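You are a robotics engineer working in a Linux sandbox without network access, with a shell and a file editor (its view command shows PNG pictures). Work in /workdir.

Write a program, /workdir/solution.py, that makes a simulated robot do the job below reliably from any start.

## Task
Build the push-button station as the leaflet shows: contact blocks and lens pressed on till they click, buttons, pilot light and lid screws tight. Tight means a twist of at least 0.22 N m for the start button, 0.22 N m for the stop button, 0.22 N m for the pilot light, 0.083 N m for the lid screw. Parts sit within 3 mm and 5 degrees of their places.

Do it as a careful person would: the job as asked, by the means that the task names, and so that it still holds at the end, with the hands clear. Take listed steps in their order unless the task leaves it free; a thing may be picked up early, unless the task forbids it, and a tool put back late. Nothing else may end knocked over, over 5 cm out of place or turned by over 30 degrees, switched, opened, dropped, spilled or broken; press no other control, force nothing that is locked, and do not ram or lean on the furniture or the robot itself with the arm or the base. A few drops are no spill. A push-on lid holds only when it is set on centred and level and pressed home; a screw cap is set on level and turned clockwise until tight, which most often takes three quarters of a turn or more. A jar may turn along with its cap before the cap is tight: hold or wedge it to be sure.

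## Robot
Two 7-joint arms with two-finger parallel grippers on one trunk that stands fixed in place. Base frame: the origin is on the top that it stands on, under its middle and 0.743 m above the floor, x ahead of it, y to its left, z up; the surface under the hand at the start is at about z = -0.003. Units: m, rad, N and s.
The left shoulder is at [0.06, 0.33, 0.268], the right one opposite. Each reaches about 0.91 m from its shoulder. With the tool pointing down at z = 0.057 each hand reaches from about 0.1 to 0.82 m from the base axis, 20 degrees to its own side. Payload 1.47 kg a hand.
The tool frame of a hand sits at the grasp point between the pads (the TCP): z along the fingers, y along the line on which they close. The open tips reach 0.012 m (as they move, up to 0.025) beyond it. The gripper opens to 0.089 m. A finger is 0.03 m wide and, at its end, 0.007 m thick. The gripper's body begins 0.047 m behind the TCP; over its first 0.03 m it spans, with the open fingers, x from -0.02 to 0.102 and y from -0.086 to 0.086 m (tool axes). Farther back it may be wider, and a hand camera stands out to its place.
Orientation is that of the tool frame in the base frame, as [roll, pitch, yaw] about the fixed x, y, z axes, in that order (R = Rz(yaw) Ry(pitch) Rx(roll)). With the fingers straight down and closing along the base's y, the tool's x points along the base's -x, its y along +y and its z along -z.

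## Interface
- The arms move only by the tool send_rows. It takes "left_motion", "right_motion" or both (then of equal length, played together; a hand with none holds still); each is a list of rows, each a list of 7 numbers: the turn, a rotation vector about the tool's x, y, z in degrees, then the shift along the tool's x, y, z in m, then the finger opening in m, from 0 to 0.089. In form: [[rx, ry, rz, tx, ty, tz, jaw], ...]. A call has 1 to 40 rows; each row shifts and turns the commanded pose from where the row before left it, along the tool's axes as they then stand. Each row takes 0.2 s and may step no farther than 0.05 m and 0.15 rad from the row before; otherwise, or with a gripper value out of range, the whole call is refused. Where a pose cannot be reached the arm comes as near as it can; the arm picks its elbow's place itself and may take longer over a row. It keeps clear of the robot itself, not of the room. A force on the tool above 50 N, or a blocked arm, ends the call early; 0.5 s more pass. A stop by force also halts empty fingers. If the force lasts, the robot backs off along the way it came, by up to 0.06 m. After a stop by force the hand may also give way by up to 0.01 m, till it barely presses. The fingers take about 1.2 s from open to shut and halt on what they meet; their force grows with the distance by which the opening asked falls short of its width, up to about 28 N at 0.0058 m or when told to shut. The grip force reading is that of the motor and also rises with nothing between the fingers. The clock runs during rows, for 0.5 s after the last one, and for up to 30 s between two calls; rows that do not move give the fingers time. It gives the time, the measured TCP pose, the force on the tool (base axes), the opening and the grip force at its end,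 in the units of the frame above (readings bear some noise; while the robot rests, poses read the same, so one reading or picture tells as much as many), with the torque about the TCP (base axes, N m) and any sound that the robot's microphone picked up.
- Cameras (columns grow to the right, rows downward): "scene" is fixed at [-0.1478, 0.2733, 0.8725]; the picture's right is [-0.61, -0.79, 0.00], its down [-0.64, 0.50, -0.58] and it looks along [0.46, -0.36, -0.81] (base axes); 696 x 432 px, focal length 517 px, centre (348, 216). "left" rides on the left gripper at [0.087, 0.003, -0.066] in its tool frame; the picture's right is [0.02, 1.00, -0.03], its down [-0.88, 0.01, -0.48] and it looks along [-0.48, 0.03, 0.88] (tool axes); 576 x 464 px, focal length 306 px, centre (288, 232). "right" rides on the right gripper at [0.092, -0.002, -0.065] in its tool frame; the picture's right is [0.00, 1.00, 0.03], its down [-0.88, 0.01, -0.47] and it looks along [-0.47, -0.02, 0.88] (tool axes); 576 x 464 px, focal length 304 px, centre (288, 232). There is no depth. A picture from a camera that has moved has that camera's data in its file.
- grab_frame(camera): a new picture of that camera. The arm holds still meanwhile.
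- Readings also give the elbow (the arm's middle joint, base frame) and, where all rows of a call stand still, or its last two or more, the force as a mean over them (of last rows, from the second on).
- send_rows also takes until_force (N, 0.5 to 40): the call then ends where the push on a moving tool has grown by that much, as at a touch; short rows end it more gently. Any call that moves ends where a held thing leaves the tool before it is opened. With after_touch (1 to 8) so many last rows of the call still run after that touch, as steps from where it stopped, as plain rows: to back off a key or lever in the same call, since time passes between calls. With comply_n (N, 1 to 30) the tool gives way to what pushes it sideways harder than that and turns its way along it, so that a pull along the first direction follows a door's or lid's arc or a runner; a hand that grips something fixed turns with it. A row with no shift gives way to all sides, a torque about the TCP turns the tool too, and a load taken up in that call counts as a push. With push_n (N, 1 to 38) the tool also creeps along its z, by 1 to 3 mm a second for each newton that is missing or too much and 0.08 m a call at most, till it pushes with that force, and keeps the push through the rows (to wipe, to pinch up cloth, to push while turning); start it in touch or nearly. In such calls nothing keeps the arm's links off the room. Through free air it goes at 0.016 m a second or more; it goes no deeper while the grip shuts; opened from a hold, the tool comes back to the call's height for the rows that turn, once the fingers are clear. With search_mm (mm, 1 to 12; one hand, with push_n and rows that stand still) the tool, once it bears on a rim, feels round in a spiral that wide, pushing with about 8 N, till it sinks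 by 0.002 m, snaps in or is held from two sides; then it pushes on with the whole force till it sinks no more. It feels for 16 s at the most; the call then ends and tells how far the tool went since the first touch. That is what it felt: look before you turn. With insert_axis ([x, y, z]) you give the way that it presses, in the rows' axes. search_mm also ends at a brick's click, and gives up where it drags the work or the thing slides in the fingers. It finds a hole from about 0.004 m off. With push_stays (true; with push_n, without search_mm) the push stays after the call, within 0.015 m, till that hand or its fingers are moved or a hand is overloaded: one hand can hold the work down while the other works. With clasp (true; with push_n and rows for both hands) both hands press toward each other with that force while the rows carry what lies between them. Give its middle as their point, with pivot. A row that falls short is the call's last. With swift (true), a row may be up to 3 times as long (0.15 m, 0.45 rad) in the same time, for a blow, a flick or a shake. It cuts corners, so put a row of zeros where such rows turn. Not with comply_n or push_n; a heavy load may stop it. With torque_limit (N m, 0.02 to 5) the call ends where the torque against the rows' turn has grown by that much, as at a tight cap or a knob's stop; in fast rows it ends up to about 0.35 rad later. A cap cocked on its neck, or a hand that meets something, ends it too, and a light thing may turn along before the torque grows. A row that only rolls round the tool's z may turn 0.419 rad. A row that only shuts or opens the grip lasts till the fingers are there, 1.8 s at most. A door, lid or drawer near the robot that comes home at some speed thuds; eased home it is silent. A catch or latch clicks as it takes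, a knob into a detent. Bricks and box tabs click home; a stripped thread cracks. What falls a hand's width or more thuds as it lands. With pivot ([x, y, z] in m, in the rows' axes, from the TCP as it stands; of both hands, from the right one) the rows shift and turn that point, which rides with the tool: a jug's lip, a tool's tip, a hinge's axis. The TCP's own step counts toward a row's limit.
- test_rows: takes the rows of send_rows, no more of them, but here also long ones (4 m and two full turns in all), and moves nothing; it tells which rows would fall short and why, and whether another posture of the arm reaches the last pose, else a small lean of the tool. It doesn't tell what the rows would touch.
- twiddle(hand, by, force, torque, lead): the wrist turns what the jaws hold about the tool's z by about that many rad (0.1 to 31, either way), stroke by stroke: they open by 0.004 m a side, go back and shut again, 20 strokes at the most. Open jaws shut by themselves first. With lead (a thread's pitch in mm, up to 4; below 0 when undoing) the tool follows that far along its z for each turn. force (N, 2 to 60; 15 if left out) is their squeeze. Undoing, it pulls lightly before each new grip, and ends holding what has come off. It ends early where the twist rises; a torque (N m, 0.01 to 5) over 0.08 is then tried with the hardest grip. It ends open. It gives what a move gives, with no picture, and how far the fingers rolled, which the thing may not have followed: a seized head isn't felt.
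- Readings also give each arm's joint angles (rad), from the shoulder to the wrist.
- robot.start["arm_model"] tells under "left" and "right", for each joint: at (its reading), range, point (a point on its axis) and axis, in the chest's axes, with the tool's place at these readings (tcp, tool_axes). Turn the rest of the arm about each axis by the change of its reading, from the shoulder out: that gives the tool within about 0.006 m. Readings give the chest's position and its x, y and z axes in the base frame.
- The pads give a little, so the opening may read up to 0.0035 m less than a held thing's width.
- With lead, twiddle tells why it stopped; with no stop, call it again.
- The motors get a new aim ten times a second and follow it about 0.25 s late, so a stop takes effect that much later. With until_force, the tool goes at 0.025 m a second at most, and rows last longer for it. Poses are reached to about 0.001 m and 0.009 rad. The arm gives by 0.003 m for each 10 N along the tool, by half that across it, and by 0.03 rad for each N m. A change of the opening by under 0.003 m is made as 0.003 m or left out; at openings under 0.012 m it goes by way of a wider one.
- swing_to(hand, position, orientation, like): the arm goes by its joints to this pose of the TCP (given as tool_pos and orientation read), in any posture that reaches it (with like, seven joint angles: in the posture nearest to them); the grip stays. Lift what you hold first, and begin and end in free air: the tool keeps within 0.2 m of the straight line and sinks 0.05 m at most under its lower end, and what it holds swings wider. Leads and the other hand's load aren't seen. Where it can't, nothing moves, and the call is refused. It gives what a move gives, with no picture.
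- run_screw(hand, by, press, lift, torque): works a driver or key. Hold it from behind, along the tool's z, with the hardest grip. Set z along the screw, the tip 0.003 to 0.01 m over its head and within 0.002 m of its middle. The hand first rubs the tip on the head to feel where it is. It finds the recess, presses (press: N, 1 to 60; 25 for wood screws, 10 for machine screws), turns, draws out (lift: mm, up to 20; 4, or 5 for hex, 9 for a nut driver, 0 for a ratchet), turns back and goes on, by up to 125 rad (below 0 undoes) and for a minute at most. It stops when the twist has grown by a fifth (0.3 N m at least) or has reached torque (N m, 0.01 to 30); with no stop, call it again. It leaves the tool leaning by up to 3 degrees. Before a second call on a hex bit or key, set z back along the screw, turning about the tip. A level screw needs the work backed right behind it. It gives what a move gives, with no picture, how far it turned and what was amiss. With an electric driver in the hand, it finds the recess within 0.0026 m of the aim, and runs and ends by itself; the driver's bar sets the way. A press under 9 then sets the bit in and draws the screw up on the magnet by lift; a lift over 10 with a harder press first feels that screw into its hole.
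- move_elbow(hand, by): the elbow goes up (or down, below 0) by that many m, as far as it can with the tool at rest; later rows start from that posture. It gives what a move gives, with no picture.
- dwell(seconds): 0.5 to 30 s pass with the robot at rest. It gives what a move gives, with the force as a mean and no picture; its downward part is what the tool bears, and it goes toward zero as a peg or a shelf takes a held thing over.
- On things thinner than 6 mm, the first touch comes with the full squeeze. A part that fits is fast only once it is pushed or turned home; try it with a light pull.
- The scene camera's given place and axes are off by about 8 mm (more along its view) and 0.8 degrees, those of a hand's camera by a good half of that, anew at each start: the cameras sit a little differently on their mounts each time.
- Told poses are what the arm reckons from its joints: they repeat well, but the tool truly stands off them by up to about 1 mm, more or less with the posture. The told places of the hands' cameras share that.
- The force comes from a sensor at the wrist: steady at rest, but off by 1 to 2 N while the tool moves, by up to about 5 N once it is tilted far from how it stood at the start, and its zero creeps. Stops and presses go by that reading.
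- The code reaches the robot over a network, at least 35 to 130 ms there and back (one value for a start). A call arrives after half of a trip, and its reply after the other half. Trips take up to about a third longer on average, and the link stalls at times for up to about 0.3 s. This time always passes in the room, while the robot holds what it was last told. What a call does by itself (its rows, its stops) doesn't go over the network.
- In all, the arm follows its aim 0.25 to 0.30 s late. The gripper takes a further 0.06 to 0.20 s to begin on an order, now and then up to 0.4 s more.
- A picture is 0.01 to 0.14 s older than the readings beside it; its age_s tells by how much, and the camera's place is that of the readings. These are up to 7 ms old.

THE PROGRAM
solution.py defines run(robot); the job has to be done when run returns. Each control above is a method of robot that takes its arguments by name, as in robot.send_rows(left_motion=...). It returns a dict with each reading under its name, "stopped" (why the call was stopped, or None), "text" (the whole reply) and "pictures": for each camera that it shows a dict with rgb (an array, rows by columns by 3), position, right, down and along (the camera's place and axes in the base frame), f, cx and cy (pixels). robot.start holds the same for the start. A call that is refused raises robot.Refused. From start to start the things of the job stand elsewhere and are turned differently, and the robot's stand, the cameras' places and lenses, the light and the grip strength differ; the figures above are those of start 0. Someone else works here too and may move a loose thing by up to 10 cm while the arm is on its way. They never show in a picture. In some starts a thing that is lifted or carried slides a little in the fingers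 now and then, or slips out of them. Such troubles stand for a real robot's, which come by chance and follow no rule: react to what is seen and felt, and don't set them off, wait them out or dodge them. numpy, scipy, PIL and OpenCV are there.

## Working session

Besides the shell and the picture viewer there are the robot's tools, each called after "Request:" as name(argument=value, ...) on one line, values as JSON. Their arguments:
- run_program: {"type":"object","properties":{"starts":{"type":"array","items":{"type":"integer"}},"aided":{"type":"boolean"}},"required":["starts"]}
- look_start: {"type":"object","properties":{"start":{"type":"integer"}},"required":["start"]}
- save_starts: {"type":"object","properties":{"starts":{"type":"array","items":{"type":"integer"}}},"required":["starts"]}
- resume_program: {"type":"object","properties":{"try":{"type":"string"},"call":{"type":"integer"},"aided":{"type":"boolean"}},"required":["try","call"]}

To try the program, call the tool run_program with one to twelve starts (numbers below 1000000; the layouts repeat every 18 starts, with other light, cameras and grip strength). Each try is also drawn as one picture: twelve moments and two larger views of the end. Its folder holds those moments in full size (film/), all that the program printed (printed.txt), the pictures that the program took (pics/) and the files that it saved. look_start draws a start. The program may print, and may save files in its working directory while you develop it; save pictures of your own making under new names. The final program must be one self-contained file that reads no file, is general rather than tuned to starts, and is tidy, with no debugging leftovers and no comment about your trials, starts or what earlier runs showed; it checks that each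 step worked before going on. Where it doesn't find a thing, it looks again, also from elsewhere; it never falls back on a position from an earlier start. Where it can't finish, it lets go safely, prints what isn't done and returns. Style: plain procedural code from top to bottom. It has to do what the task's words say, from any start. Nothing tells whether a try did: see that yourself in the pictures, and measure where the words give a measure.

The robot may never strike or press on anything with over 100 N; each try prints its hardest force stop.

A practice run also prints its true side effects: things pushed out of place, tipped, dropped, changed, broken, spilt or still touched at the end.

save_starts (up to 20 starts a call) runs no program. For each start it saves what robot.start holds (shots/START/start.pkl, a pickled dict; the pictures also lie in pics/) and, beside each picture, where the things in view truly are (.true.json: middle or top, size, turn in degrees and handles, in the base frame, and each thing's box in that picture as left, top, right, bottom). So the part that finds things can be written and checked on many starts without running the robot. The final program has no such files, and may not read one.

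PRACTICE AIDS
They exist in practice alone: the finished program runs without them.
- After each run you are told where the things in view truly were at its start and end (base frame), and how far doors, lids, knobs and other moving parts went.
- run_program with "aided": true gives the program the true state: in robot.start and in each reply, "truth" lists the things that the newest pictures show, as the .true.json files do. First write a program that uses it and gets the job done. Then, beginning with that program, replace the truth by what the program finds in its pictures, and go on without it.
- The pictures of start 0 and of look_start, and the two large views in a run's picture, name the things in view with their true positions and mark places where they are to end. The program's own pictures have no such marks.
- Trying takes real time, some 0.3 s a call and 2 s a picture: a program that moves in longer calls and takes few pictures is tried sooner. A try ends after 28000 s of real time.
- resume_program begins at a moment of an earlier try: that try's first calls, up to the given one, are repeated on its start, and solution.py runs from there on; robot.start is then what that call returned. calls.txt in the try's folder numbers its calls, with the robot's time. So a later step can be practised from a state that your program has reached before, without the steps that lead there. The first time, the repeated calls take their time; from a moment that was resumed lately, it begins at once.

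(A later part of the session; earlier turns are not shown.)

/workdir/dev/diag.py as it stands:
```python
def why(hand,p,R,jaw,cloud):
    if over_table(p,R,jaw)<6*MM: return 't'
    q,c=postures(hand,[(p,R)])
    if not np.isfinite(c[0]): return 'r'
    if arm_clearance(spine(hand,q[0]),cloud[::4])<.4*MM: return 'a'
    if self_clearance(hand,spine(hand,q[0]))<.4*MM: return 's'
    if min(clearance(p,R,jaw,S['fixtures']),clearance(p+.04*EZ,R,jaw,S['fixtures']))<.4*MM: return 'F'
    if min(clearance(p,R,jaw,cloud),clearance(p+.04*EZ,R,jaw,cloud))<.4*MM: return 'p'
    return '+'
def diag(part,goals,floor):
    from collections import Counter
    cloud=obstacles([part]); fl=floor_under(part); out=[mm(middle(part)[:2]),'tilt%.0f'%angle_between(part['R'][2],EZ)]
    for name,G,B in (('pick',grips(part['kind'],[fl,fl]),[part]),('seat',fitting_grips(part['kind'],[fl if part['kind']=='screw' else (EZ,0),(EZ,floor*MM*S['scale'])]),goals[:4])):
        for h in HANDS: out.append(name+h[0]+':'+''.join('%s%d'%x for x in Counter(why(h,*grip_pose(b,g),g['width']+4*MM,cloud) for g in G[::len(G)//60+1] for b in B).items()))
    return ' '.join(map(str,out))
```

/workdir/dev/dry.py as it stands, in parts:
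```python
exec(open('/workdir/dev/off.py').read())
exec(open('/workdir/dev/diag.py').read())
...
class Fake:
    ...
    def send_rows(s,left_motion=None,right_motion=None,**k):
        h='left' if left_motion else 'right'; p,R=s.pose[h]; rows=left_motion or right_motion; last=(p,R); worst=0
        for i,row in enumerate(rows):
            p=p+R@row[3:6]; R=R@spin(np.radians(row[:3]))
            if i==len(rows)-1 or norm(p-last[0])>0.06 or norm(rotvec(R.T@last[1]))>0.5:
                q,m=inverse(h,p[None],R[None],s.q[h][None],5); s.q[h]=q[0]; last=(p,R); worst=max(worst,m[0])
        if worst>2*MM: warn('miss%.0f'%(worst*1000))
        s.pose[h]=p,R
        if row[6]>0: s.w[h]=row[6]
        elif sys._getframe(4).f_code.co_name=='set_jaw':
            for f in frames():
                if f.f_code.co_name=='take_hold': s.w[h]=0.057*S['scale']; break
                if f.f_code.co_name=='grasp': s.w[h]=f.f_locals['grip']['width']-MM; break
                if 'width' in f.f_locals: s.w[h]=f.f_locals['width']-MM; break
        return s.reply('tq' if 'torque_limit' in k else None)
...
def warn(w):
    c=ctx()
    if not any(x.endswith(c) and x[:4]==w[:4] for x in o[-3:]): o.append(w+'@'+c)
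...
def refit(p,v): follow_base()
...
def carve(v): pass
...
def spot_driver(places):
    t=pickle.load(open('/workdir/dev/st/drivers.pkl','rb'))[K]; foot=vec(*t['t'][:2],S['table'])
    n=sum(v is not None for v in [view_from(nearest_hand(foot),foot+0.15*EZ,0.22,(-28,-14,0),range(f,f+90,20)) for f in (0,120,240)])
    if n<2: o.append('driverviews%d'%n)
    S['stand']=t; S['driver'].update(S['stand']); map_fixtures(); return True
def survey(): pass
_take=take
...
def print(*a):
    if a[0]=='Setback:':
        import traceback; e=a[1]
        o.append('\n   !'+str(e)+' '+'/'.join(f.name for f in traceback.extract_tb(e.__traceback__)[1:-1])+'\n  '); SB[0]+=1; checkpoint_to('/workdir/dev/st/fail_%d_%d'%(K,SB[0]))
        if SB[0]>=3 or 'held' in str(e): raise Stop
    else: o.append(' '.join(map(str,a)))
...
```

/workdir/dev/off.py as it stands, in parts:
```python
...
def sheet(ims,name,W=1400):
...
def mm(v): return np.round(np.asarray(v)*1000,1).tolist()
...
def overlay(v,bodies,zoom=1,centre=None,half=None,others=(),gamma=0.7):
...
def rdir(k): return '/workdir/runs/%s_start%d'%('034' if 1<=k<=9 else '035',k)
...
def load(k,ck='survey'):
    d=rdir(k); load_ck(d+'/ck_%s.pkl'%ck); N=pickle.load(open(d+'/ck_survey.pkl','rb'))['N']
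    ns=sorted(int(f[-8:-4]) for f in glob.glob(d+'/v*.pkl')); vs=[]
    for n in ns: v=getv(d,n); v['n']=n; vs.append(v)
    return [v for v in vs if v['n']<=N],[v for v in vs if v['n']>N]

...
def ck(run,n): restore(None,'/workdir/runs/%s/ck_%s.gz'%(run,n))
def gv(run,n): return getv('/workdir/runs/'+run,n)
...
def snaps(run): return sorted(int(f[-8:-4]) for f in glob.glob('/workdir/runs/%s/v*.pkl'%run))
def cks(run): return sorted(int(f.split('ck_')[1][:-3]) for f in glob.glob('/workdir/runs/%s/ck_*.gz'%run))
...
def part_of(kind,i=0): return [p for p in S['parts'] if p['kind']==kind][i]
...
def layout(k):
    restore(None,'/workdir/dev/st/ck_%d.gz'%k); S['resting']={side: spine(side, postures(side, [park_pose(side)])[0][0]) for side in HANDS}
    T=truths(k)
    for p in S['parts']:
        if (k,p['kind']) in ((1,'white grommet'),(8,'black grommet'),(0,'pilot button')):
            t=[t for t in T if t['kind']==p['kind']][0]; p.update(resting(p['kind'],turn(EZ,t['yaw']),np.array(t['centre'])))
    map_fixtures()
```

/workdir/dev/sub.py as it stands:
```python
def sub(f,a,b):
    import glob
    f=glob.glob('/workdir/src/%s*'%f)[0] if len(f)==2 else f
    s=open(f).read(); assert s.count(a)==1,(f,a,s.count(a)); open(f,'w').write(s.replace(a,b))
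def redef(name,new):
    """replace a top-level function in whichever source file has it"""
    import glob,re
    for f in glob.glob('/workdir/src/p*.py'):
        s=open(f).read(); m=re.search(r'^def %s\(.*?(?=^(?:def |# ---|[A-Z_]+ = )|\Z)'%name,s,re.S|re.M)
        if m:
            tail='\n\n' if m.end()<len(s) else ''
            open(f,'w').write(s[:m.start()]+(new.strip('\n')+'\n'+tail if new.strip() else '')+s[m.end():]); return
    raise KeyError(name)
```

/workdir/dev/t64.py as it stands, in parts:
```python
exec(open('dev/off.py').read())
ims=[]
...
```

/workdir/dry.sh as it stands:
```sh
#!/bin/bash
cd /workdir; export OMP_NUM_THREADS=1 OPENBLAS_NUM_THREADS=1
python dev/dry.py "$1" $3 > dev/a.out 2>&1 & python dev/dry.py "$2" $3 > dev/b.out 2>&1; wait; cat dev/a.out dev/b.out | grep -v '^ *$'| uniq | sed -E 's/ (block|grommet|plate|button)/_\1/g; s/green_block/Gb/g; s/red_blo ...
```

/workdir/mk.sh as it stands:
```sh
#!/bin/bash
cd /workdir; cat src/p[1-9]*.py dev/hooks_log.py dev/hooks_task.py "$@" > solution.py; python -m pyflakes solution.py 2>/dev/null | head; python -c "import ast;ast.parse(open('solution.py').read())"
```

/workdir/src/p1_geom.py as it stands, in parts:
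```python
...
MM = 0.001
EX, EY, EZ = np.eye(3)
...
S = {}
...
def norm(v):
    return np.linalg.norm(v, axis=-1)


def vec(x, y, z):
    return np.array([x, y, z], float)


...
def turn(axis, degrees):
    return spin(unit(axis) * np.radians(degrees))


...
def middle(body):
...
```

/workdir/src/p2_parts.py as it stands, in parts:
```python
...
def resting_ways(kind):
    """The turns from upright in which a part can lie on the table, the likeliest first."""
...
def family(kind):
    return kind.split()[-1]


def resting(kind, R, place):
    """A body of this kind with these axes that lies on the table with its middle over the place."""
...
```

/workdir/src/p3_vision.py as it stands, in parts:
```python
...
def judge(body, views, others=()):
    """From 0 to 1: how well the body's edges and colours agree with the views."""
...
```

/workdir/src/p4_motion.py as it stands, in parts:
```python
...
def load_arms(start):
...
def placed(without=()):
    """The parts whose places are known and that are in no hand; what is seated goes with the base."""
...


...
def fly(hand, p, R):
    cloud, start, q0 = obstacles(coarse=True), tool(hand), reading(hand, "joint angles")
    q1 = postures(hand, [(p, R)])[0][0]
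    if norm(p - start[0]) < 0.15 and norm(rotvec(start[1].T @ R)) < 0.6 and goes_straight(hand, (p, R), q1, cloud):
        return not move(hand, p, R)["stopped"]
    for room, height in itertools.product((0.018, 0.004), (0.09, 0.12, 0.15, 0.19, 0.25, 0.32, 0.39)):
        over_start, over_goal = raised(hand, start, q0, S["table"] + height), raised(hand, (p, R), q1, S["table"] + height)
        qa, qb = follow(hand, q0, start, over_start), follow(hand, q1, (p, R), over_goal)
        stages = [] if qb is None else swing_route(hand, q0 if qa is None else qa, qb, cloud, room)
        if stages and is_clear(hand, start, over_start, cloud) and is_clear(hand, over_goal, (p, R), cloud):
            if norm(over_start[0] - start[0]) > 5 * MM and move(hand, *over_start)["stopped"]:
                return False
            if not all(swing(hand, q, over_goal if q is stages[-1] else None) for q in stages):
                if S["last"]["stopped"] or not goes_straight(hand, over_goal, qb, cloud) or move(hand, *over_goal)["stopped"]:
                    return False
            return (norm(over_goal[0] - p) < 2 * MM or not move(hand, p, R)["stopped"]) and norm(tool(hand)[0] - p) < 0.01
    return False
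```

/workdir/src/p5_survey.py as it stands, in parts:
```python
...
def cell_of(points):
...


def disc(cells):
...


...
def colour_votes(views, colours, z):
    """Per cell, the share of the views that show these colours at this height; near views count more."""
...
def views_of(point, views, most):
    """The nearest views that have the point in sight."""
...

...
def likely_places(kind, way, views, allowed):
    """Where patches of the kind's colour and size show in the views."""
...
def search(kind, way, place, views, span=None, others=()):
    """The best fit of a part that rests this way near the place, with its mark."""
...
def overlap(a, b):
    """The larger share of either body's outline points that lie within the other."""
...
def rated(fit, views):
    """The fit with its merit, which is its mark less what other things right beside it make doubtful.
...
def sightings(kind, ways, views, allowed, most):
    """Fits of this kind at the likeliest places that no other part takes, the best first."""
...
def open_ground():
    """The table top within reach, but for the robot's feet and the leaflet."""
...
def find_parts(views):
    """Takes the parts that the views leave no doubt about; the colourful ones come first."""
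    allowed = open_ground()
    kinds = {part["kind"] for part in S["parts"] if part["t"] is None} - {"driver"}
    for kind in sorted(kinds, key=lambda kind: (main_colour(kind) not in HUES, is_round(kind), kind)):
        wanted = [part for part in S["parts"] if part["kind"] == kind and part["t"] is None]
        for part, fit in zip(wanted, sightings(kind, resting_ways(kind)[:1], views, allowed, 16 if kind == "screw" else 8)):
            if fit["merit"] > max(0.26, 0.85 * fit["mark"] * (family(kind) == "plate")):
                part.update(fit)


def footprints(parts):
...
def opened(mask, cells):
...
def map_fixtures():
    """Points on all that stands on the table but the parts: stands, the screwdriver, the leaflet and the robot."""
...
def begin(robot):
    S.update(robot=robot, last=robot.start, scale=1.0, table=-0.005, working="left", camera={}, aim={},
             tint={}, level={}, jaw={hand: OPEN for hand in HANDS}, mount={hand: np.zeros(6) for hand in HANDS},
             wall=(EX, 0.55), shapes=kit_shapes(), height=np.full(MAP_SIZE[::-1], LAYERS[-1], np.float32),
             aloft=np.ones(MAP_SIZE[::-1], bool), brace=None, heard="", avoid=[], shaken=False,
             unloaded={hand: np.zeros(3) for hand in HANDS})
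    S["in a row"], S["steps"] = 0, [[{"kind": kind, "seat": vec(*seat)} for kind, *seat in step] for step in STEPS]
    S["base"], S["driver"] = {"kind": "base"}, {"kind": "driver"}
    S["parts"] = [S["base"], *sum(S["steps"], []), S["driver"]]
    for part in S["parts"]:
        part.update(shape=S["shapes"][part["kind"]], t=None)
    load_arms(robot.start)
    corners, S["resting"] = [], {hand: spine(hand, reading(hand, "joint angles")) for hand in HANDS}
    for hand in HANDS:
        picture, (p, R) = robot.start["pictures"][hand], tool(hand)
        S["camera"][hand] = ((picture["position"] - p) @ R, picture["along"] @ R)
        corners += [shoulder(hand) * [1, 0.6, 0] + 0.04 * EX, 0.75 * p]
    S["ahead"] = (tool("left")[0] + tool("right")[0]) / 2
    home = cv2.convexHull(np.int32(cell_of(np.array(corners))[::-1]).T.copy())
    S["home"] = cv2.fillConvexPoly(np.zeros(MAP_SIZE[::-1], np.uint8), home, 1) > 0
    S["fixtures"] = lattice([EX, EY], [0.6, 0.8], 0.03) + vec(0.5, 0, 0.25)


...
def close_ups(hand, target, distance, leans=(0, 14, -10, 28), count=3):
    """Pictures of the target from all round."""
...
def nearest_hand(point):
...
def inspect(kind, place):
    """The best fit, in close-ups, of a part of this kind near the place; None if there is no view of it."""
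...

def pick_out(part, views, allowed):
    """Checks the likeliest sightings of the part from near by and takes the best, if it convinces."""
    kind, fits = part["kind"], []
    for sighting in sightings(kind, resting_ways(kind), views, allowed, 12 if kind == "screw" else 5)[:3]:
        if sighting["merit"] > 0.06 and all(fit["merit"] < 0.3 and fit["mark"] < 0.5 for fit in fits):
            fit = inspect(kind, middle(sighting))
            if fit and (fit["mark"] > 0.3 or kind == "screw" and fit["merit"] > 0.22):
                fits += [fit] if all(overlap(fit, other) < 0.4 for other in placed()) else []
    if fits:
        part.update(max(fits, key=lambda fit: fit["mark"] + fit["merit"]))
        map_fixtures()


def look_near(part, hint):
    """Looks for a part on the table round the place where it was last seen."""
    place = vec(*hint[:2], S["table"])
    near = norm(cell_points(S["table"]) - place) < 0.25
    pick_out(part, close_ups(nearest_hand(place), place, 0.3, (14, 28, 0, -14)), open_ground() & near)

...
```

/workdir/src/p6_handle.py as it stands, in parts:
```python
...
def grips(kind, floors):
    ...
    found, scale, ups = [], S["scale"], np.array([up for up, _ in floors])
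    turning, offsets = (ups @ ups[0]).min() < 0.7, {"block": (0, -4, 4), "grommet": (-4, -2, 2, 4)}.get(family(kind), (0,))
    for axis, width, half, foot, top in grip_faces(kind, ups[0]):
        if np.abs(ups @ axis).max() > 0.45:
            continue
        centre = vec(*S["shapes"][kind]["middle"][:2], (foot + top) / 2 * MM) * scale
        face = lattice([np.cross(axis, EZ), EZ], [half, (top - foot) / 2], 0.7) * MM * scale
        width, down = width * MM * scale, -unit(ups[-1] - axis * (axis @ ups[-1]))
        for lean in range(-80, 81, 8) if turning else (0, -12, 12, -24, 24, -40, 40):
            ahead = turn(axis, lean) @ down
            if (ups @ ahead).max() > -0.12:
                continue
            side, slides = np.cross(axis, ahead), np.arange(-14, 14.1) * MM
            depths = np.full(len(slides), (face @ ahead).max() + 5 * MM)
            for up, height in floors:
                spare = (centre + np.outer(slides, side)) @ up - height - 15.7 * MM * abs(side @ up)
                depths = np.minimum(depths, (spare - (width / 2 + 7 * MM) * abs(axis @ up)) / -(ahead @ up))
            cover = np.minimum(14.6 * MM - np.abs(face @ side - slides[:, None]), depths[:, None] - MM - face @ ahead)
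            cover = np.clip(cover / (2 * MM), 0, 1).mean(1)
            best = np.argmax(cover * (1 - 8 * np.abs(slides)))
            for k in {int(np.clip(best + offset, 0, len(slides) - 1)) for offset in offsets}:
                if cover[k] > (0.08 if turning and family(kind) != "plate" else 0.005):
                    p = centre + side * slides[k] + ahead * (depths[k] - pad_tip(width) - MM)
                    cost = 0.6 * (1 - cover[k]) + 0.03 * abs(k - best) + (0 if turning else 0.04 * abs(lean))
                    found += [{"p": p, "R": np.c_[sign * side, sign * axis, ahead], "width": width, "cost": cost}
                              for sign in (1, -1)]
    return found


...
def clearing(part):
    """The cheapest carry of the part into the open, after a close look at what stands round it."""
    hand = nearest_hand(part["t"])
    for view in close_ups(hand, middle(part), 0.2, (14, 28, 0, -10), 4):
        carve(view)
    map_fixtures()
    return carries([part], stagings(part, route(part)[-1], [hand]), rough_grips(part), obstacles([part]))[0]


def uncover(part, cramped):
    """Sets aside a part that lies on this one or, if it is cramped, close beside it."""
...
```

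```bash
cd /workdir && export OMP_NUM_THREADS=1 OPENBLAS_NUM_THREADS=1 && cat > dev/t65.py <<'E'
exec(open('dev/off.py').read())
ims=[]
for k in range(18):
    layout(k); run=rdir(k).split('/')[-1]; vs=[gv(run,i) for i in snaps(run)]
    for part in S['parts']:
        if part['kind']=='screw':
            if part['t'] is None: print(k,'none'); continue
            v=views_of(middle(part),vs,1)[0]
            im=np.ascontiguousarray(overlay(v,[],2,middle(part),36)); cv2.putText(im,'%d %.2f %d,%d'%(k,part['mark'],*middle(part)[:2]*1000),(2,12),0,.4,(255,255,0)); ims.append(im)
sheet(ims,'a',1296)
E
python dev/t65.py
```

```text
(no output)
```

View /workdir/v/a.png

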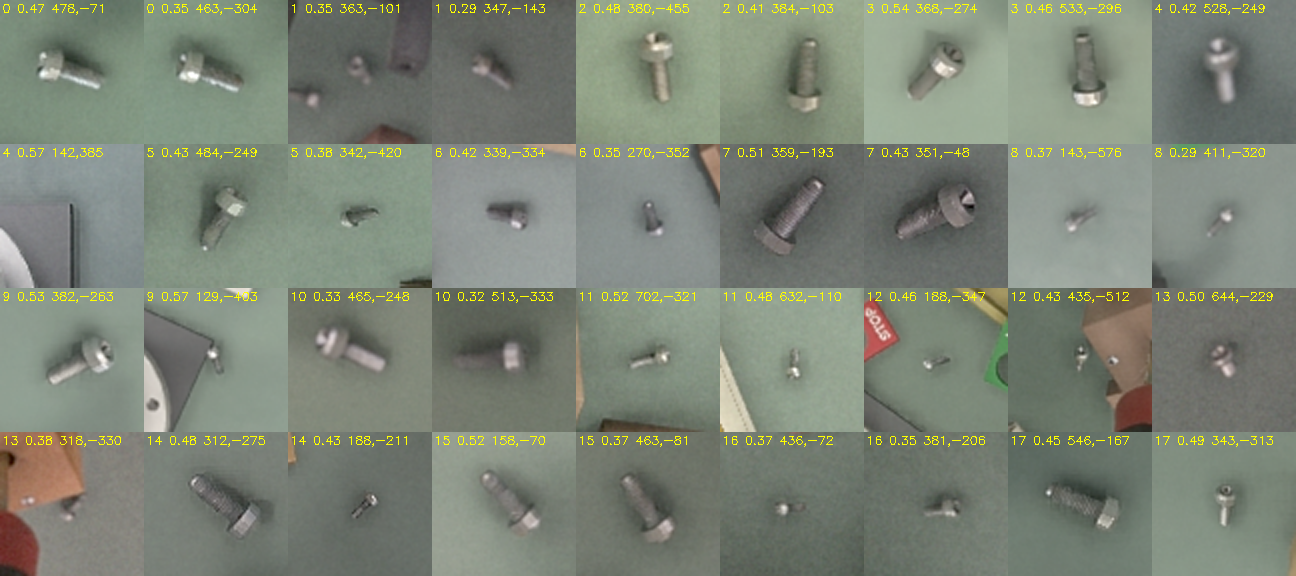

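```bash
cd /workdir && export OMP_NUM_THREADS=1 OPENBLAS_NUM_THREADS=1 && cat > dev/t66.py <<'E'
exec(open('dev/off.py').read())
import json
for f in glob.glob('shots/4/**/*.true.json',recursive=True):
    d=json.load(open(f)); d=d if isinstance(d,list) else d.get('things',d)
    print(f,[ (t['name'],t.get('centre',t.get('middle'))) for t in d if 'screw' in t['name']])
for r in glob.glob('runs/*_start4'):
    s=set()
    for f in glob.glob(r+'/t*.pkl'):
        s|={tuple(mm(t['centre'])) for t in pickle.load(open(f,'rb')) if t['name']=='lid screw'}
    print(r,s)
layout(4); run='040_start4'; vs=[gv(run,i) for i in snaps(run) if i<75]
v=[v for v in vs if v['hand']=='right']
ims=[overlay(u,placed()) for u in views_of(vec(0.14,-0.39,0),v,2)+views_of(vec(0.4,-0.4,0),v,2)]
sheet(ims,'a',1152)
E
python dev/t66.py
```

```text
shots/4/pics/000_scene.true.json []
shots/4/pics/000_right.true.json []
shots/4/pics/000_left.true.json []
runs/040_start4 set()
runs/006_start4 set()
runs/034_start4 set()
runs/009_start4 set()
```

View /workdir/v/a.png

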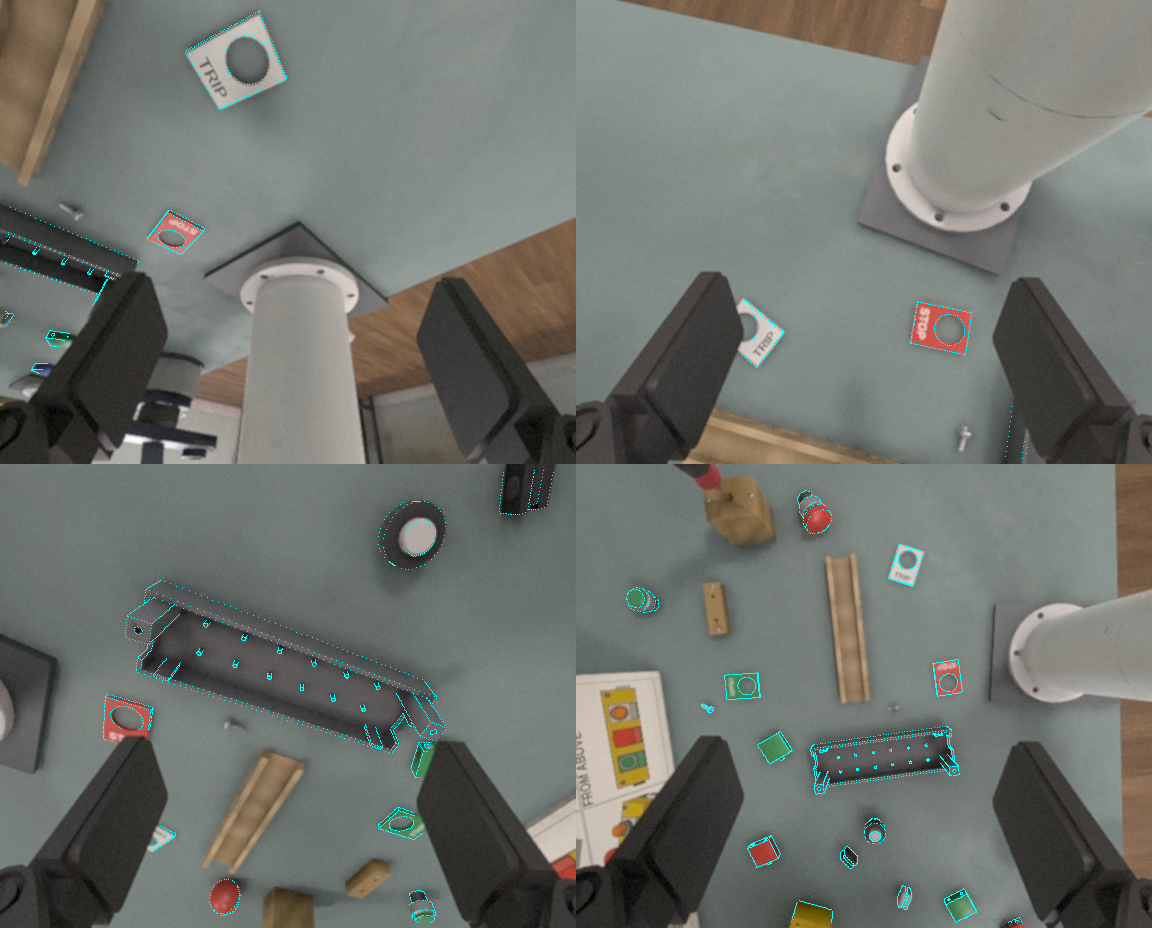

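```bash
cd /workdir && export OMP_NUM_THREADS=1 OPENBLAS_NUM_THREADS=1 && sed -n '/^def tones/,/^def edge_samples/p' src/p3_vision.py; cat > dev/t67.py <<'E'
exec(open('dev/off.py').read())
run='040_start4'; print(cks(run)[:3],snaps(run)[:40]); ck(run,cks(run)[0]); vs=[gv(run,i) for i in snaps(run) if i<62]
way=resting_ways('screw')[0]
P=likely_places('screw',way,vs,open_ground()&(cv2.dilate(footprints(placed()), disc(2)) == 0))
for p in P[:25]:
    near=views_of(p,vs,3); f=rated(search('screw',way,p,near),near); print(mm(p[:2]),round(f['mark'],2),round(f['merit'],2),end=' | ')
votes=colour_votes(vs,['metal'],S['table']+0.006)
i,j=cell_of(vec(0.27,-0.26,0)); sl=np.s_[i-60:i+60,j-60:j+60]
f=lambda a:cv2.resize(np.uint8(np.clip(a[sl]*255,0,255)),None,fx=3,fy=3,interpolation=0)
sheet([f(votes),f(S['height']*30),f(cv2.dilate(opened(S["height"] > 0, 4), disc(1))*1.0),f(open_ground()*1.0)],'a',1440)
E
python dev/t67.py
```

```text
def tones(view):
    """Per pixel: red over green, blue over green and brightness, as logarithms."""
    light = np.log(cv2.GaussianBlur(view["soft"], (0, 0), 0.6) + 6)
    return np.dstack([light[..., 0] - light[..., 1], light[..., 2] - light[..., 1], light.mean(2)])


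def bit(colour):
    return 1 << COLOURS.index(colour)


def paint(view):
    """Per pixel, one bit for each colour that it could be; the bare table serves as the standard."""
    if "paint" in view:
        return view["paint"]
    tone = tones(view) - np.r_[S["tint"][view["hand"]], 0].astype(np.float32)
    off_table = norm(tone[..., :2])
    tone[..., 2] -= np.median(tone[..., 2][off_table < max(0.06, np.percentile(off_table, 3))])
    a, b, light = tone[..., 0] - 0.15, tone[..., 1] - 0.04, tone[..., 2]
    strength, hue = np.hypot(a, b), np.degrees(np.arctan2(b, a))
    table = (off_table < 0.075) & (light > -0.9) & (light < 0.4)
    grey = view["soft"].mean(2)
    speck = np.abs(np.log((grey + 6) / (cv2.medianBlur(np.uint8(grey), 21) + 6.5))) > 0.11
    rules = {"table": table, "any": strength >= 0, "white": (strength < 0.19) & (light > -0.55) & ~table,
             "black": (strength < 0.2) & (light < -0.2) & ~table | (light < -1.1),
             "metal": np.where(table, speck, strength < 0.2), "bright": (strength < 0.19) & (light > 0.15) & ~table}
    for colour, (low, high, least) in HUES.items():
        rules[colour] = (hue > low) & (hue < high) & (strength > least)
    view["paint"] = sum(mask.astype(np.uint16) * bit(colour) for colour, mask in rules.items()) * beside_fingers(view)
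    return view["paint"]


def beside_fingers(view):
    height, width = view["rgb"].shape[:2]
    pixels = np.dstack(np.meshgrid(np.arange(3, width, 6), np.arange(3, height, 6))).reshape(-1, 2)
    far = np.c_[(pixels - view["mid"]) / view["f"], np.ones(len(pixels))] @ view["C"].T * 0.3 + view["c"]
    covered = hidden(view["fingers"], (far - view["p"]) @ view["R"], (view["c"] - view["p"]) @ view["R"])
    return cv2.resize(np.uint8(~covered).reshape(-1, len(range(3, width, 6))), (width, height))


# ---------------------------------------------------------------- fitting shapes to pictures

def edge_samples(body, view, others=(), outline=False, most=1500):
[80, 98, 117] [3, 5, 7, 9, 12, 14, 16, 18, 22, 24, 26, 28, 33, 35, 37, 39, 41, 43, 49, 51, 53, 61, 63, 65, 67, 69, 71, 76, 78, 80, 84, 93, 98, 102, 111, 117, 120, 129, 139, 143]
[272.0, -254.0] 0.4 0.4 | [-8.0, -266.0] 0.27 0.08 | [144.0, -384.0] 0.48 0.26 | [618.0, -374.0] 0.12 0.08 | [20.0, -266.0] 0.31 0.07 | [144.0, 386.0] 0.49 0.27 | [144.0, -354.0] 0.42 0.17 | [518.0, -346.0] 0.24 0.13 | [144.0, -334.0] 0.37 0.16 | [-12.0, 260.0] 0.43 0.19 | [144.0, 354.0] 0.42 0.18 | [474.0, 558.0] 0.25 0.09 | [146.0, 382.0] 0.44 0.2 | [392.0, -476.0] 0.13 0.05 | [360.0, -360.0] 0.24 0.09 | [348.0, -264.0] 0.21 0.11 | [520.0, -348.0] 0.25 0.14 | [78.0, 394.0] 0.4 0.11 | [88.0, -264.0] 0.34 0.11 | [70.0, 262.0] 0.41 0.12 | [350.0, -268.0] 0.22 0.12 | [58.0, -262.0] 0.29 0.11 | [528.0, -398.0] 0.24 0.1 | [-28.0, 498.0] 0.18 0.05 | [48.0, -398.0] 0.38 0.13 | 
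```

View /workdir/v/a.png

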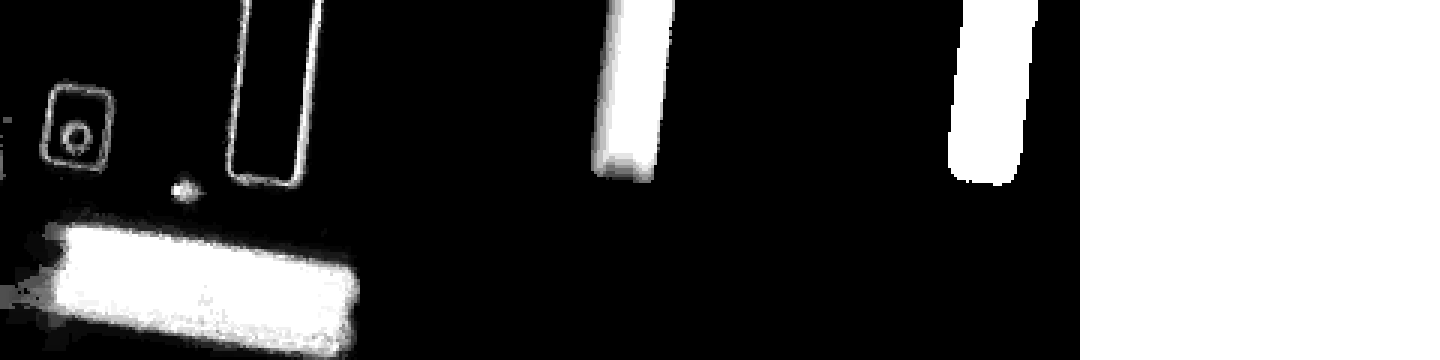

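```bash
cd /workdir && export OMP_NUM_THREADS=1 OPENBLAS_NUM_THREADS=1 && cat > dev/t67.py <<'E'
exec(open('dev/off.py').read())
run='040_start4'; ck(run,cks(run)[0]); vs=[gv(run,i) for i in snaps(run) if i<60]
way=resting_ways('screw')[0]
for p in S['parts']:
    if p['kind']=='screw': p['t']=None
P=likely_places('screw',way,vs,open_ground()&(cv2.dilate(footprints(placed()), disc(2)) == 0))
for p in P[:6]:
    near=views_of(p,vs,3); f=rated(search('screw',way,p,near),near); print(mm(p[:2]),round(f['mark'],2),round(f['merit'],2),[round(judge(f,[v]),2) for v in near],[mm(norm(v['c']-p)) for v in near])
print([(mm(f['t']),round(f['merit'],2)) for f in sightings('screw',resting_ways('screw'),vs,open_ground(),12)][:5])
p=vec(.272,-.254,0); near=views_of(p,vs,5); f=rated(search('screw',way,p,near[:3]),near[:3])
sheet([overlay(v,[],5,p,25) for v in near]+[overlay(v,[f],5,p,25) for v in near],'a',1250)
E
python dev/t67.py
```

```text
[526.0, -250.0] 0.39 0.39 [np.float64(0.25), np.float64(0.39), np.float64(0.54)] [404.4, 428.9, 429.9]
[-8.0, -266.0] 0.24 0.07 [np.float64(0.24), np.float64(0.29), np.float64(0.2)] [512.8, 525.1, 630.7]
[272.0, -254.0] 0.45 0.45 [np.float64(0.26), np.float64(0.52), np.float64(0.57)] [407.4, 431.6, 439.5]
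[144.0, -384.0] 0.48 0.26 [np.float64(0.44), np.float64(0.52)] [440.9, 542.2]
[618.0, -374.0] 0.12 0.08 [np.float64(0.14), np.float64(0.1), np.float64(0.11)] [418.6, 421.7, 482.6]
[58.0, -260.0] 0.34 0.13 [np.float64(0.32), np.float64(0.34), np.float64(0.35)] [475.7, 489.3, 583.1]
[([281.0, -253.3, -5.1], np.float64(0.45)), ([536.3, -253.8, -5.1], np.float64(0.39)), ([140.0, 392.5, -5.1], np.float64(0.27)), ([139.9, -393.0, -5.1], np.float64(0.26)), ([140.9, -351.6, -5.1], np.float64(0.17))]
```

View /workdir/v/a.png

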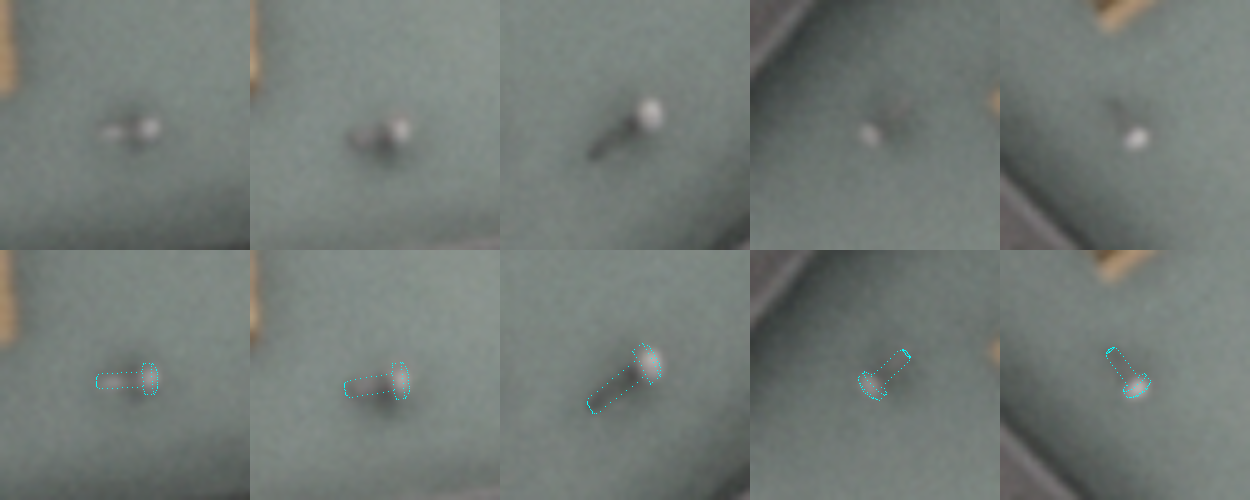

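```bash
cd /workdir && export OMP_NUM_THREADS=1 OPENBLAS_NUM_THREADS=1 && python - <<'E'
exec(open('dev/sub.py').read())
sub('p5','''0.85 * fit["mark"] * (family(kind) == "plate"))''','''0.85 * fit["mark"] * (family(kind) in ("plate", "screw")))''')
redef('pick_out','''
def pick_out(part, views, allowed):
    """Checks the likeliest sightings of the part from near by and takes the best, if it convinces.
    Places that were checked in vain before fall back in the queue."""
    kind, fits = part["kind"], []
    found = [fit for fit in sightings(kind, resting_ways(kind), views, allowed, 16 if kind == "screw" else 6) if fit["merit"] > 0.06]
    found.sort(key=lambda fit: -fit["merit"] * 0.4 ** sum(norm(middle(fit) - place) < 0.015 for place in S["in vain"][kind]))
    for sighting in found[:3]:
        if all(fit["merit"] < 0.3 and fit["mark"] < 0.5 for fit in fits):
            fit = inspect(kind, middle(sighting))
            if fit and (fit["mark"] > 0.3 or kind == "screw" and fit["merit"] > 0.22):
                fits += [fit] if all(overlap(fit, other) < 0.4 for other in placed()) else []
            else:
                S["in vain"][kind].append(middle(sighting))
    if fits:
        part.update(max(fits, key=lambda fit: fit["mark"] + fit["merit"]))
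        map_fixtures()
''')
sub('p5','''    load_arms(robot.start)
''','''    S["in vain"] = {kind: [] for kind in S["shapes"]}
    load_arms(robot.start)
''')
sub('p6','''    hand = nearest_hand(part["t"])
    for view in close_ups(hand, middle(part), 0.2, (14, 28, 0, -10), 4):
        carve(view)
    map_fixtures()
''','''    hand = nearest_hand(part["t"])
    views = close_ups(hand, middle(part), 0.2, (14, 28, 0, -10), 4)
    for view in views:
        carve(view)
    if views:
        refit(part, views)
    map_fixtures()
''')
sub('p6','(0, -12, 12, -24, 24, -40, 40)','(0, -12, 12, -22, 22, -31, 31, -40, 40)')
sub('p6','else 0.005):','else 0.0005):')
sub('p4','itertools.product((0.018, 0.004), ','itertools.product((0.018, 0.004, 0), ')
sub('/workdir/dev/off.py',"    map_fixtures()\n","    if k==4: part_of('screw',1).update(resting('screw',turn(EZ,-90)@resting_ways('screw')[0],vec(.272,-.254,0)))\n    S['in vain']={kind: [] for kind in S['shapes']}; map_fixtures()\n")
sub('/workdir/dev/dry.py',"if worst>2*MM: warn('miss%.0f'%(worst*1000))","if worst>2*MM: warn('miss%.0f%s'%(worst*1000,s.q[h].round(1).tolist()))")
E
./dry.sh "(2,4,16)" "(6,7)"
```

```text
2 144s takes 35 calls 752 high 0 (236,-36,175) base:1.4l ->(230,-30,80) [clear Gb 1.6 11s] [clear Rb 4.9 8s] [clear Bb 2.9 12s] white_grommet:10.0l Bl25 Bl53 keep screw:8.2r screw:3.8l screw:2.6r Bl53 keep keep
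4 94s takes 29 calls 632 high 3 (285,-188,9) base:3.4l ->(220,-100,-100) Gb:9.8l Rb:9.9l near146@pick/fetch/install:Bb base:1.3l ->(240,-10,-100) Br25 Bl35 keep screw:3.8r screw:3.6l Bl53 keep keep
16 109s takes 33 calls 682 high 4 (334,38,-85) Gb:10.3l Rb:10.2l [clear stop_button 1.8 13s] Br25 Bl25 keep screw:6.3l screw:3.5l screw:6.0l screw:3.4l Bl53 keep keep
6 87s takes 30 calls 629 high 4 (406,-63,141) base:0.6l ->(300,0,90) red_plate:9.1r white_plate:9.7r Bl25 Br25 keep screw:6.1r screw:2.7r screw:5.5l Bl53 keep keep
7 105s takes 30 calls 667 high 2 (274,199,168) base:2.3r ->(240,70,-100) Gb:9.2l [clear stop_button 2.6 11s] miss21[1.2, -0.4, -0.1, 2.9, 2.2, 0.2, 0.7]@take_hold/brace/tighten_button:start_button Br45 Bl53 keep screw:3.9r screw:2.4r Bl53 keep keep
```

```bash
cd /workdir && echo "_LIM.update(set=10,time=9000)" > dev/full.py && ./mk.sh dev/full.py
```

```text
(no output)
```

Request:
run_program(starts=[20,22,24,27], aided=true)

```text
start 20: the program ran to its end; ended at 1180 s after 594 calls; force stops 0; side effects: st grommet white is still touched; picture: runs/044_start20/film.png
truly, at the start (base frame, m): button box base middle [0.238, -0.035, 0.028], turned 175.0 degrees; cable grommet middle [0.308, 0.045, 0.008], turned 85.0 degrees; blanking grommet middle [0.088, 0.024, 0.008], turned -173.0 degrees; button box lid middle [0.408, 0.105, 0.018], turned -103.0 degrees; green legend plate middle [0.366, -0.303, 0.001], turned -12.0 degrees; white legend plate middle [0.296, -0.389, 0.001], turned 177.0 degrees; green contact block middle [0.26, -0.28, 0.005], turned -167.0 degrees; green contact block middle [0.39, -0.171, 0.005], turned 56.0 degrees; red contact block middle [0.07, -0.218, 0.005], turned -171.0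 degrees; red contact block middle [0.335, -0.212, 0.005], turned -59.0 degrees; blue contact block middle [0.109, -0.131, 0.005], turned -87.0 degrees; start button middle [0.432, -0.293, 0.016], turned 97.0 degrees; stop button middle [0.215, -0.208, 0.017], turned 170.0 degrees; pilot light middle [0.288, -0.145, 0.016], turned 87.0 degrees; amber lens middle [0.319, 0.274, 0.007], turned 72.0 degrees; lid screw middle [0.379, -0.454, 0.003], turned -20.0 degrees
truly, at the end (base frame, m): button box base middle [0.242, -0.021, 0.028], turned -110.0 degrees; cable grommet middle [0.268, 0.079, 0.015], turned 70.0 degrees; blanking grommet middle [0.195, -0.121, 0.121], turned 78.0 degrees; button box lid middle [0.408, 0.105, 0.018], turned -103.0 degrees; green legend plate middle [0.366, -0.303, 0.001], turned -12.0 degrees; red legend plate middle [0.101, -0.448, 0.001], turned -153.0 degrees; white legend plate middle [0.296, -0.389, 0.001], turned 177.0 degrees; green contact block middle [0.26, 0.016, 0.023], turned 71.0 degrees; green contact block middle [0.269, 0.041, 0.023], turned -110.0 degrees; red contact block middle [0.242, -0.035, 0.023], turned 70.0 degrees; red contact block middle [0.251, -0.01, 0.023], turned 70.0 degrees; white contact block middle [0.233, -0.061, 0.023], turned 70.0 degrees; blue contact block middle [0.223, -0.086, 0.023], turned 70.0 degrees; start button middle [0.432, -0.293, 0.016], turned 97.0 degrees; stop button middle [0.215, -0.208, 0.017], turned 170.0 degrees; pilot light middle [0.288, -0.145, 0.016], turned 87.0 degrees
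[569] Setback: the white grommet did not go in
[591] Setback: the base is not where it was
CRASH

start 22: the program ran to its end; ended at 706 s after 358 calls; force stops 0; side effects: st block is still touched; picture: runs/044_start22/film.png
truly, at the start (base frame, m): button box base middle [0.285, -0.188, 0.018], turned 9.0 degrees; cable grommet middle [0.33, -0.039, 0.001], turned -135.0 degrees; blanking grommet middle [0.249, 0.02, 0.001], turned 161.0 degrees; button box lid middle [0.403, 0.132, 0.01], turned -105.0 degrees; green legend plate middle [0.478, -0.28, -0.005], turned 94.0 degrees; red legend plate middle [0.198, -0.296, -0.005], turned 9.0 degrees; white legend plate middle [0.259, -0.443, -0.005], turned 163.0 degrees; green contact block middle [0.433, -0.194, -0.002], turned 121.0 degrees; green contact block middle [0.167, 0.034, -0.002], turned 119.0 degrees; red contact block middle [0.086, 0.073, -0.002], turned -59.0 degrees; red contact block middle [0.451, -0.042, -0.002], turned 115.0 degrees; white contact block middle [0.348, 0.26, -0.002], turned -42.0 degrees; start button middle [0.601, -0.391, 0.007], turned 74.0 degrees; stop button middle [0.378, -0.502, 0.009], turned -59.0 degrees; pilot light middle [0.293, -0.084, 0.008], turned -72.0 degrees; amber lens middle [0.249, 0.111, 0.0], turned 86.0 degrees
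truly, at the end (base frame, m): button box base middle [0.223, -0.091, 0.018], turned -100.0 degrees; cable grommet middle [0.33, -0.039, 0.001], turned -135.0 degrees; blanking grommet middle [0.249, 0.02, 0.001], turned 161.0 degrees; button box lid middle [0.403, 0.132, 0.01], turned -105.0 degrees; green legend plate middle [0.478, -0.28, -0.005], turned 94.0 degrees; red legend plate middle [0.198, -0.296, -0.005], turned 9.0 degrees; white legend plate middle [0.259, -0.443, -0.005], turned 163.0 degrees; green contact block middle [0.237, -0.031, 0.014], turned -100.0 degrees; green contact block middle [0.233, -0.055, 0.014], turned -100.0 degrees; red contact block middle [0.086, 0.073, -0.002], turned -59.0 degrees; red contact block middle [0.474, 0.316, 0.009], turned -73.0 degrees; white contact block middle [0.348, 0.26, -0.002], turned -42.0 degrees; start button middle [0.601, -0.391, 0.007], turned 74.0 degrees; stop button middle [0.378, -0.502, 0.009], turned -59.0 degrees; pilot light middle [0.293, -0.084, 0.008], turned -72.0 degrees; amber lens middle [0.249, 0.111, 0.0], turned 86.0 degrees
[218] Setback: the red block does not sit in its place
[321] Setback: something is in the way of the red block
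[325] Setback: something is in the way of the red block
[329] Setback: something is in the way of the red block
[335] Setback: something is in the way of the red block
[342] Setback: something is in the way of the red block
[346] Setback: something is in the way of the red block
[350] Setback: something is in the way of the red block
[354] Setback: something is in the way of the red block
[358] Setback: something is in the way of the red block
CRASH

start 24: the program ran to its end; ended at 2442 s after 1413 calls; force stops 0; side effects: none; picture: runs/044_start24/film.png
truly, at the start (base frame, m): button box base middle [0.406, -0.062, 0.022], turned 142.0 degrees; cable grommet middle [0.213, -0.023, 0.004], turned 78.0 degrees; blanking grommet middle [0.119, 0.118, 0.004], turned 37.0 degrees; button box lid middle [0.428, 0.149, 0.013], turned 102.0 degrees; green legend plate middle [0.371, -0.165, -0.002], turned -103.0 degrees; red legend plate middle [0.159, -0.408, -0.002], turned 91.0 degrees; white legend plate middle [0.065, -0.234, -0.002], turned 147.0 degrees; green contact block middle [0.308, -0.181, 0.001], turned -48.0 degrees; green contact block middle [0.295, 0.247, 0.001], turned -56.0 degrees; red contact block middle [0.201, 0.291, 0.001], turned 22.0 degrees; red contact block middle [0.326, 0.137, 0.001], turned 152.0 degrees; white contact block middle [0.407, 0.341, 0.001], turned 59.0 degrees; blue contact block middle [0.573, 0.253, 0.001], turned 148.0 degrees; start button middle [0.522, -0.396, 0.011], turned 117.0 degrees; stop button middle [0.388, -0.292, 0.012], turned -17.0 degrees; pilot light middle [0.453, -0.262, 0.012], turned -40.0 degrees
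truly, at the end (base frame, m): button box base middle [0.305, 0.006, 0.022], turned -91.0 degrees; blanking grommet middle [0.294, -0.088, 0.01], turned 89.0 degrees; button box lid middle [0.305, 0.005, 0.036], turned -91.0 degrees; green legend plate middle [0.304, 0.055, 0.053], turned -92.0 degrees; red legend plate middle [0.302, 0.006, 0.053], turned -91.0 degrees; white legend plate middle [0.301, -0.044, 0.053], turned -92.0 degrees; start button middle [0.31, 0.055, 0.057], turned -11.0 degrees; stop button middle [0.309, 0.005, 0.065], turned 115.0 degrees; pilot light middle [0.308, -0.045, 0.057], turned -135.0 degrees; amber lens middle [0.308, -0.045, 0.074], turned 44.0 degrees; lid screw middle [0.321, -0.081, 0.046], turned -91.0 degrees; lid screw middle [0.325, 0.091, 0.046], turned 4.0 degrees; red screwdriver middle [0.324, -0.436, 0.1], turned -111.0 degrees
[928] Setback: the right arm did not get through
[1083] Setback: a screw did not get tight
[1148] Setback: the right arm did not get through
[1408] The station is built.

start 27: the program ran to its end; ended at 907 s after 466 calls; force stops 0; side effects: st grommet white is still touched; picture: runs/044_start27/film.png
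truly, at the start (base frame, m): button box base middle [0.157, -0.123, 0.023], turned -86.0 degrees; cable grommet middle [0.303, -0.077, 0.004], turned -21.0 degrees; blanking grommet middle [0.2, -0.295, 0.004], turned -155.0 degrees; button box lid middle [0.404, 0.086, 0.014], turned 99.0 degrees; green legend plate middle [0.484, -0.414, -0.003], turned 38.0 degrees; red legend plate middle [0.438, -0.237, -0.003], turned 50.0 degrees; green contact block middle [0.389, 0.288, 0.001], turned -135.0 degrees; green contact block middle [0.178, 0.087, 0.001], turned 87.0 degrees; red contact block middle [0.476, -0.098, 0.001], turned -94.0 degrees; red contact block middle [0.066, 0.156, 0.001], turned -51.0 degrees; white contact block middle [0.486, 0.043, 0.001], turned -128.0 degrees; blue contact block middle [0.275, 0.021, 0.001], turned 71.0 degrees; start button middle [0.352, -0.451, 0.011], turned 150.0 degrees; stop button middle [0.386, -0.125, 0.013], turned 138.0 degrees; pilot light middle [0.45, -0.147, 0.012], turned 44.0 degrees; amber lens middle [0.335, -0.278, 0.003], turned 120.0 degrees
truly, at the end (base frame, m): button box base middle [0.273, 0.027, 0.023], turned -109.0 degrees; blanking grommet middle [0.229, -0.083, 0.116], turned -101.0 degrees; button box lid middle [0.404, 0.086, 0.014], turned 99.0 degrees; green legend plate middle [0.484, -0.414, -0.003], turned 38.0 degrees; red legend plate middle [0.438, -0.237, -0.003], turned 50.0 degrees; white legend plate middle [0.195, -0.378, -0.003], turned 180.0 degrees; green contact block middle [0.298, 0.088, 0.018], turned -109.0 degrees; green contact block middle [0.29, 0.063, 0.018], turned -109.0 degrees; red contact block middle [0.281, 0.038, 0.018], turned -109.0 degrees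; red contact block middle [0.273, 0.013, 0.018], turned -109.0 degrees; white contact block middle [0.264, -0.012, 0.018], turned 71.0 degrees; blue contact block middle [0.256, -0.037, 0.018], turned -109.0 degrees; start button middle [0.352, -0.451, 0.011], turned 150.0 degrees; stop button middle [0.386, -0.125, 0.013], turned 138.0 degrees; pilot light middle [0.45, -0.147, 0.012], turned 44.0 degrees; amber lens middle [0.335, -0.278, 0.003], turned 120.0 degrees
[402] Setback: the left arm did not get through
[406] Setback: the white grommet is not where it was
[463] Setback: the base is not where it was
CRASH
```

```bash
cd /workdir; tail -12 runs/044_start20/log.txt | cut -c1-160; grep -n '^==' runs/044_start20/log.txt | tail -5;  grep -n '^==' runs/044_start27/log.txt | tail -5; tail -3 runs/044_start24/log.txt | cut -c1-100
```

```text
    ~~~~~~~~^^
  File "solution.py", line 2273, in back_off
    put_back(hand, part)
    ~~~~~~~~^^^^^^^^^^^^
  File "solution.py", line 1766, in put_back
    goals = [former] + stagings(part, route(former)[-1], [hand])
                       ~~~~~~~~^^^^^^^^^^^^^^^^^^^^^^^^^^^^^^^^^
  File "solution.py", line 1591, in stagings
    score = 10 * np.minimum(room, 0.1) - 0.5 * norm(points - middle(part)) - 0.5 * norm(points - S["base"]["t"])
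                                                                                        ~~~~~~~^~~~~~~~~~~~~~~~
TypeError: unsupported operand type(s) for -: 'float' and 'NoneType'

656:== place_station  cpu 178
658:== install black grommet cpu 178
688:== install white grommet cpu 179
790:== install white grommet cpu 186
822:== install white grommet cpu 195
483:== install black grommet cpu 97
556:== install white grommet cpu 108
570:== install white grommet cpu 113
580:== install white grommet cpu 118
659:== install white grommet cpu 125
1407 2439.1/5819 swing_to l 0 {'position': [0.509, 0.424, 0.247]} [508.6, 423.0, 246.3] F [1.0, -0.1
1408 2442.0/5820 swing_to l 0 {'position': [0.136, 0.763, 0.348]} [137.3, 763.1, 347.9] F [0.6, -0.2
!! The station is built.
```

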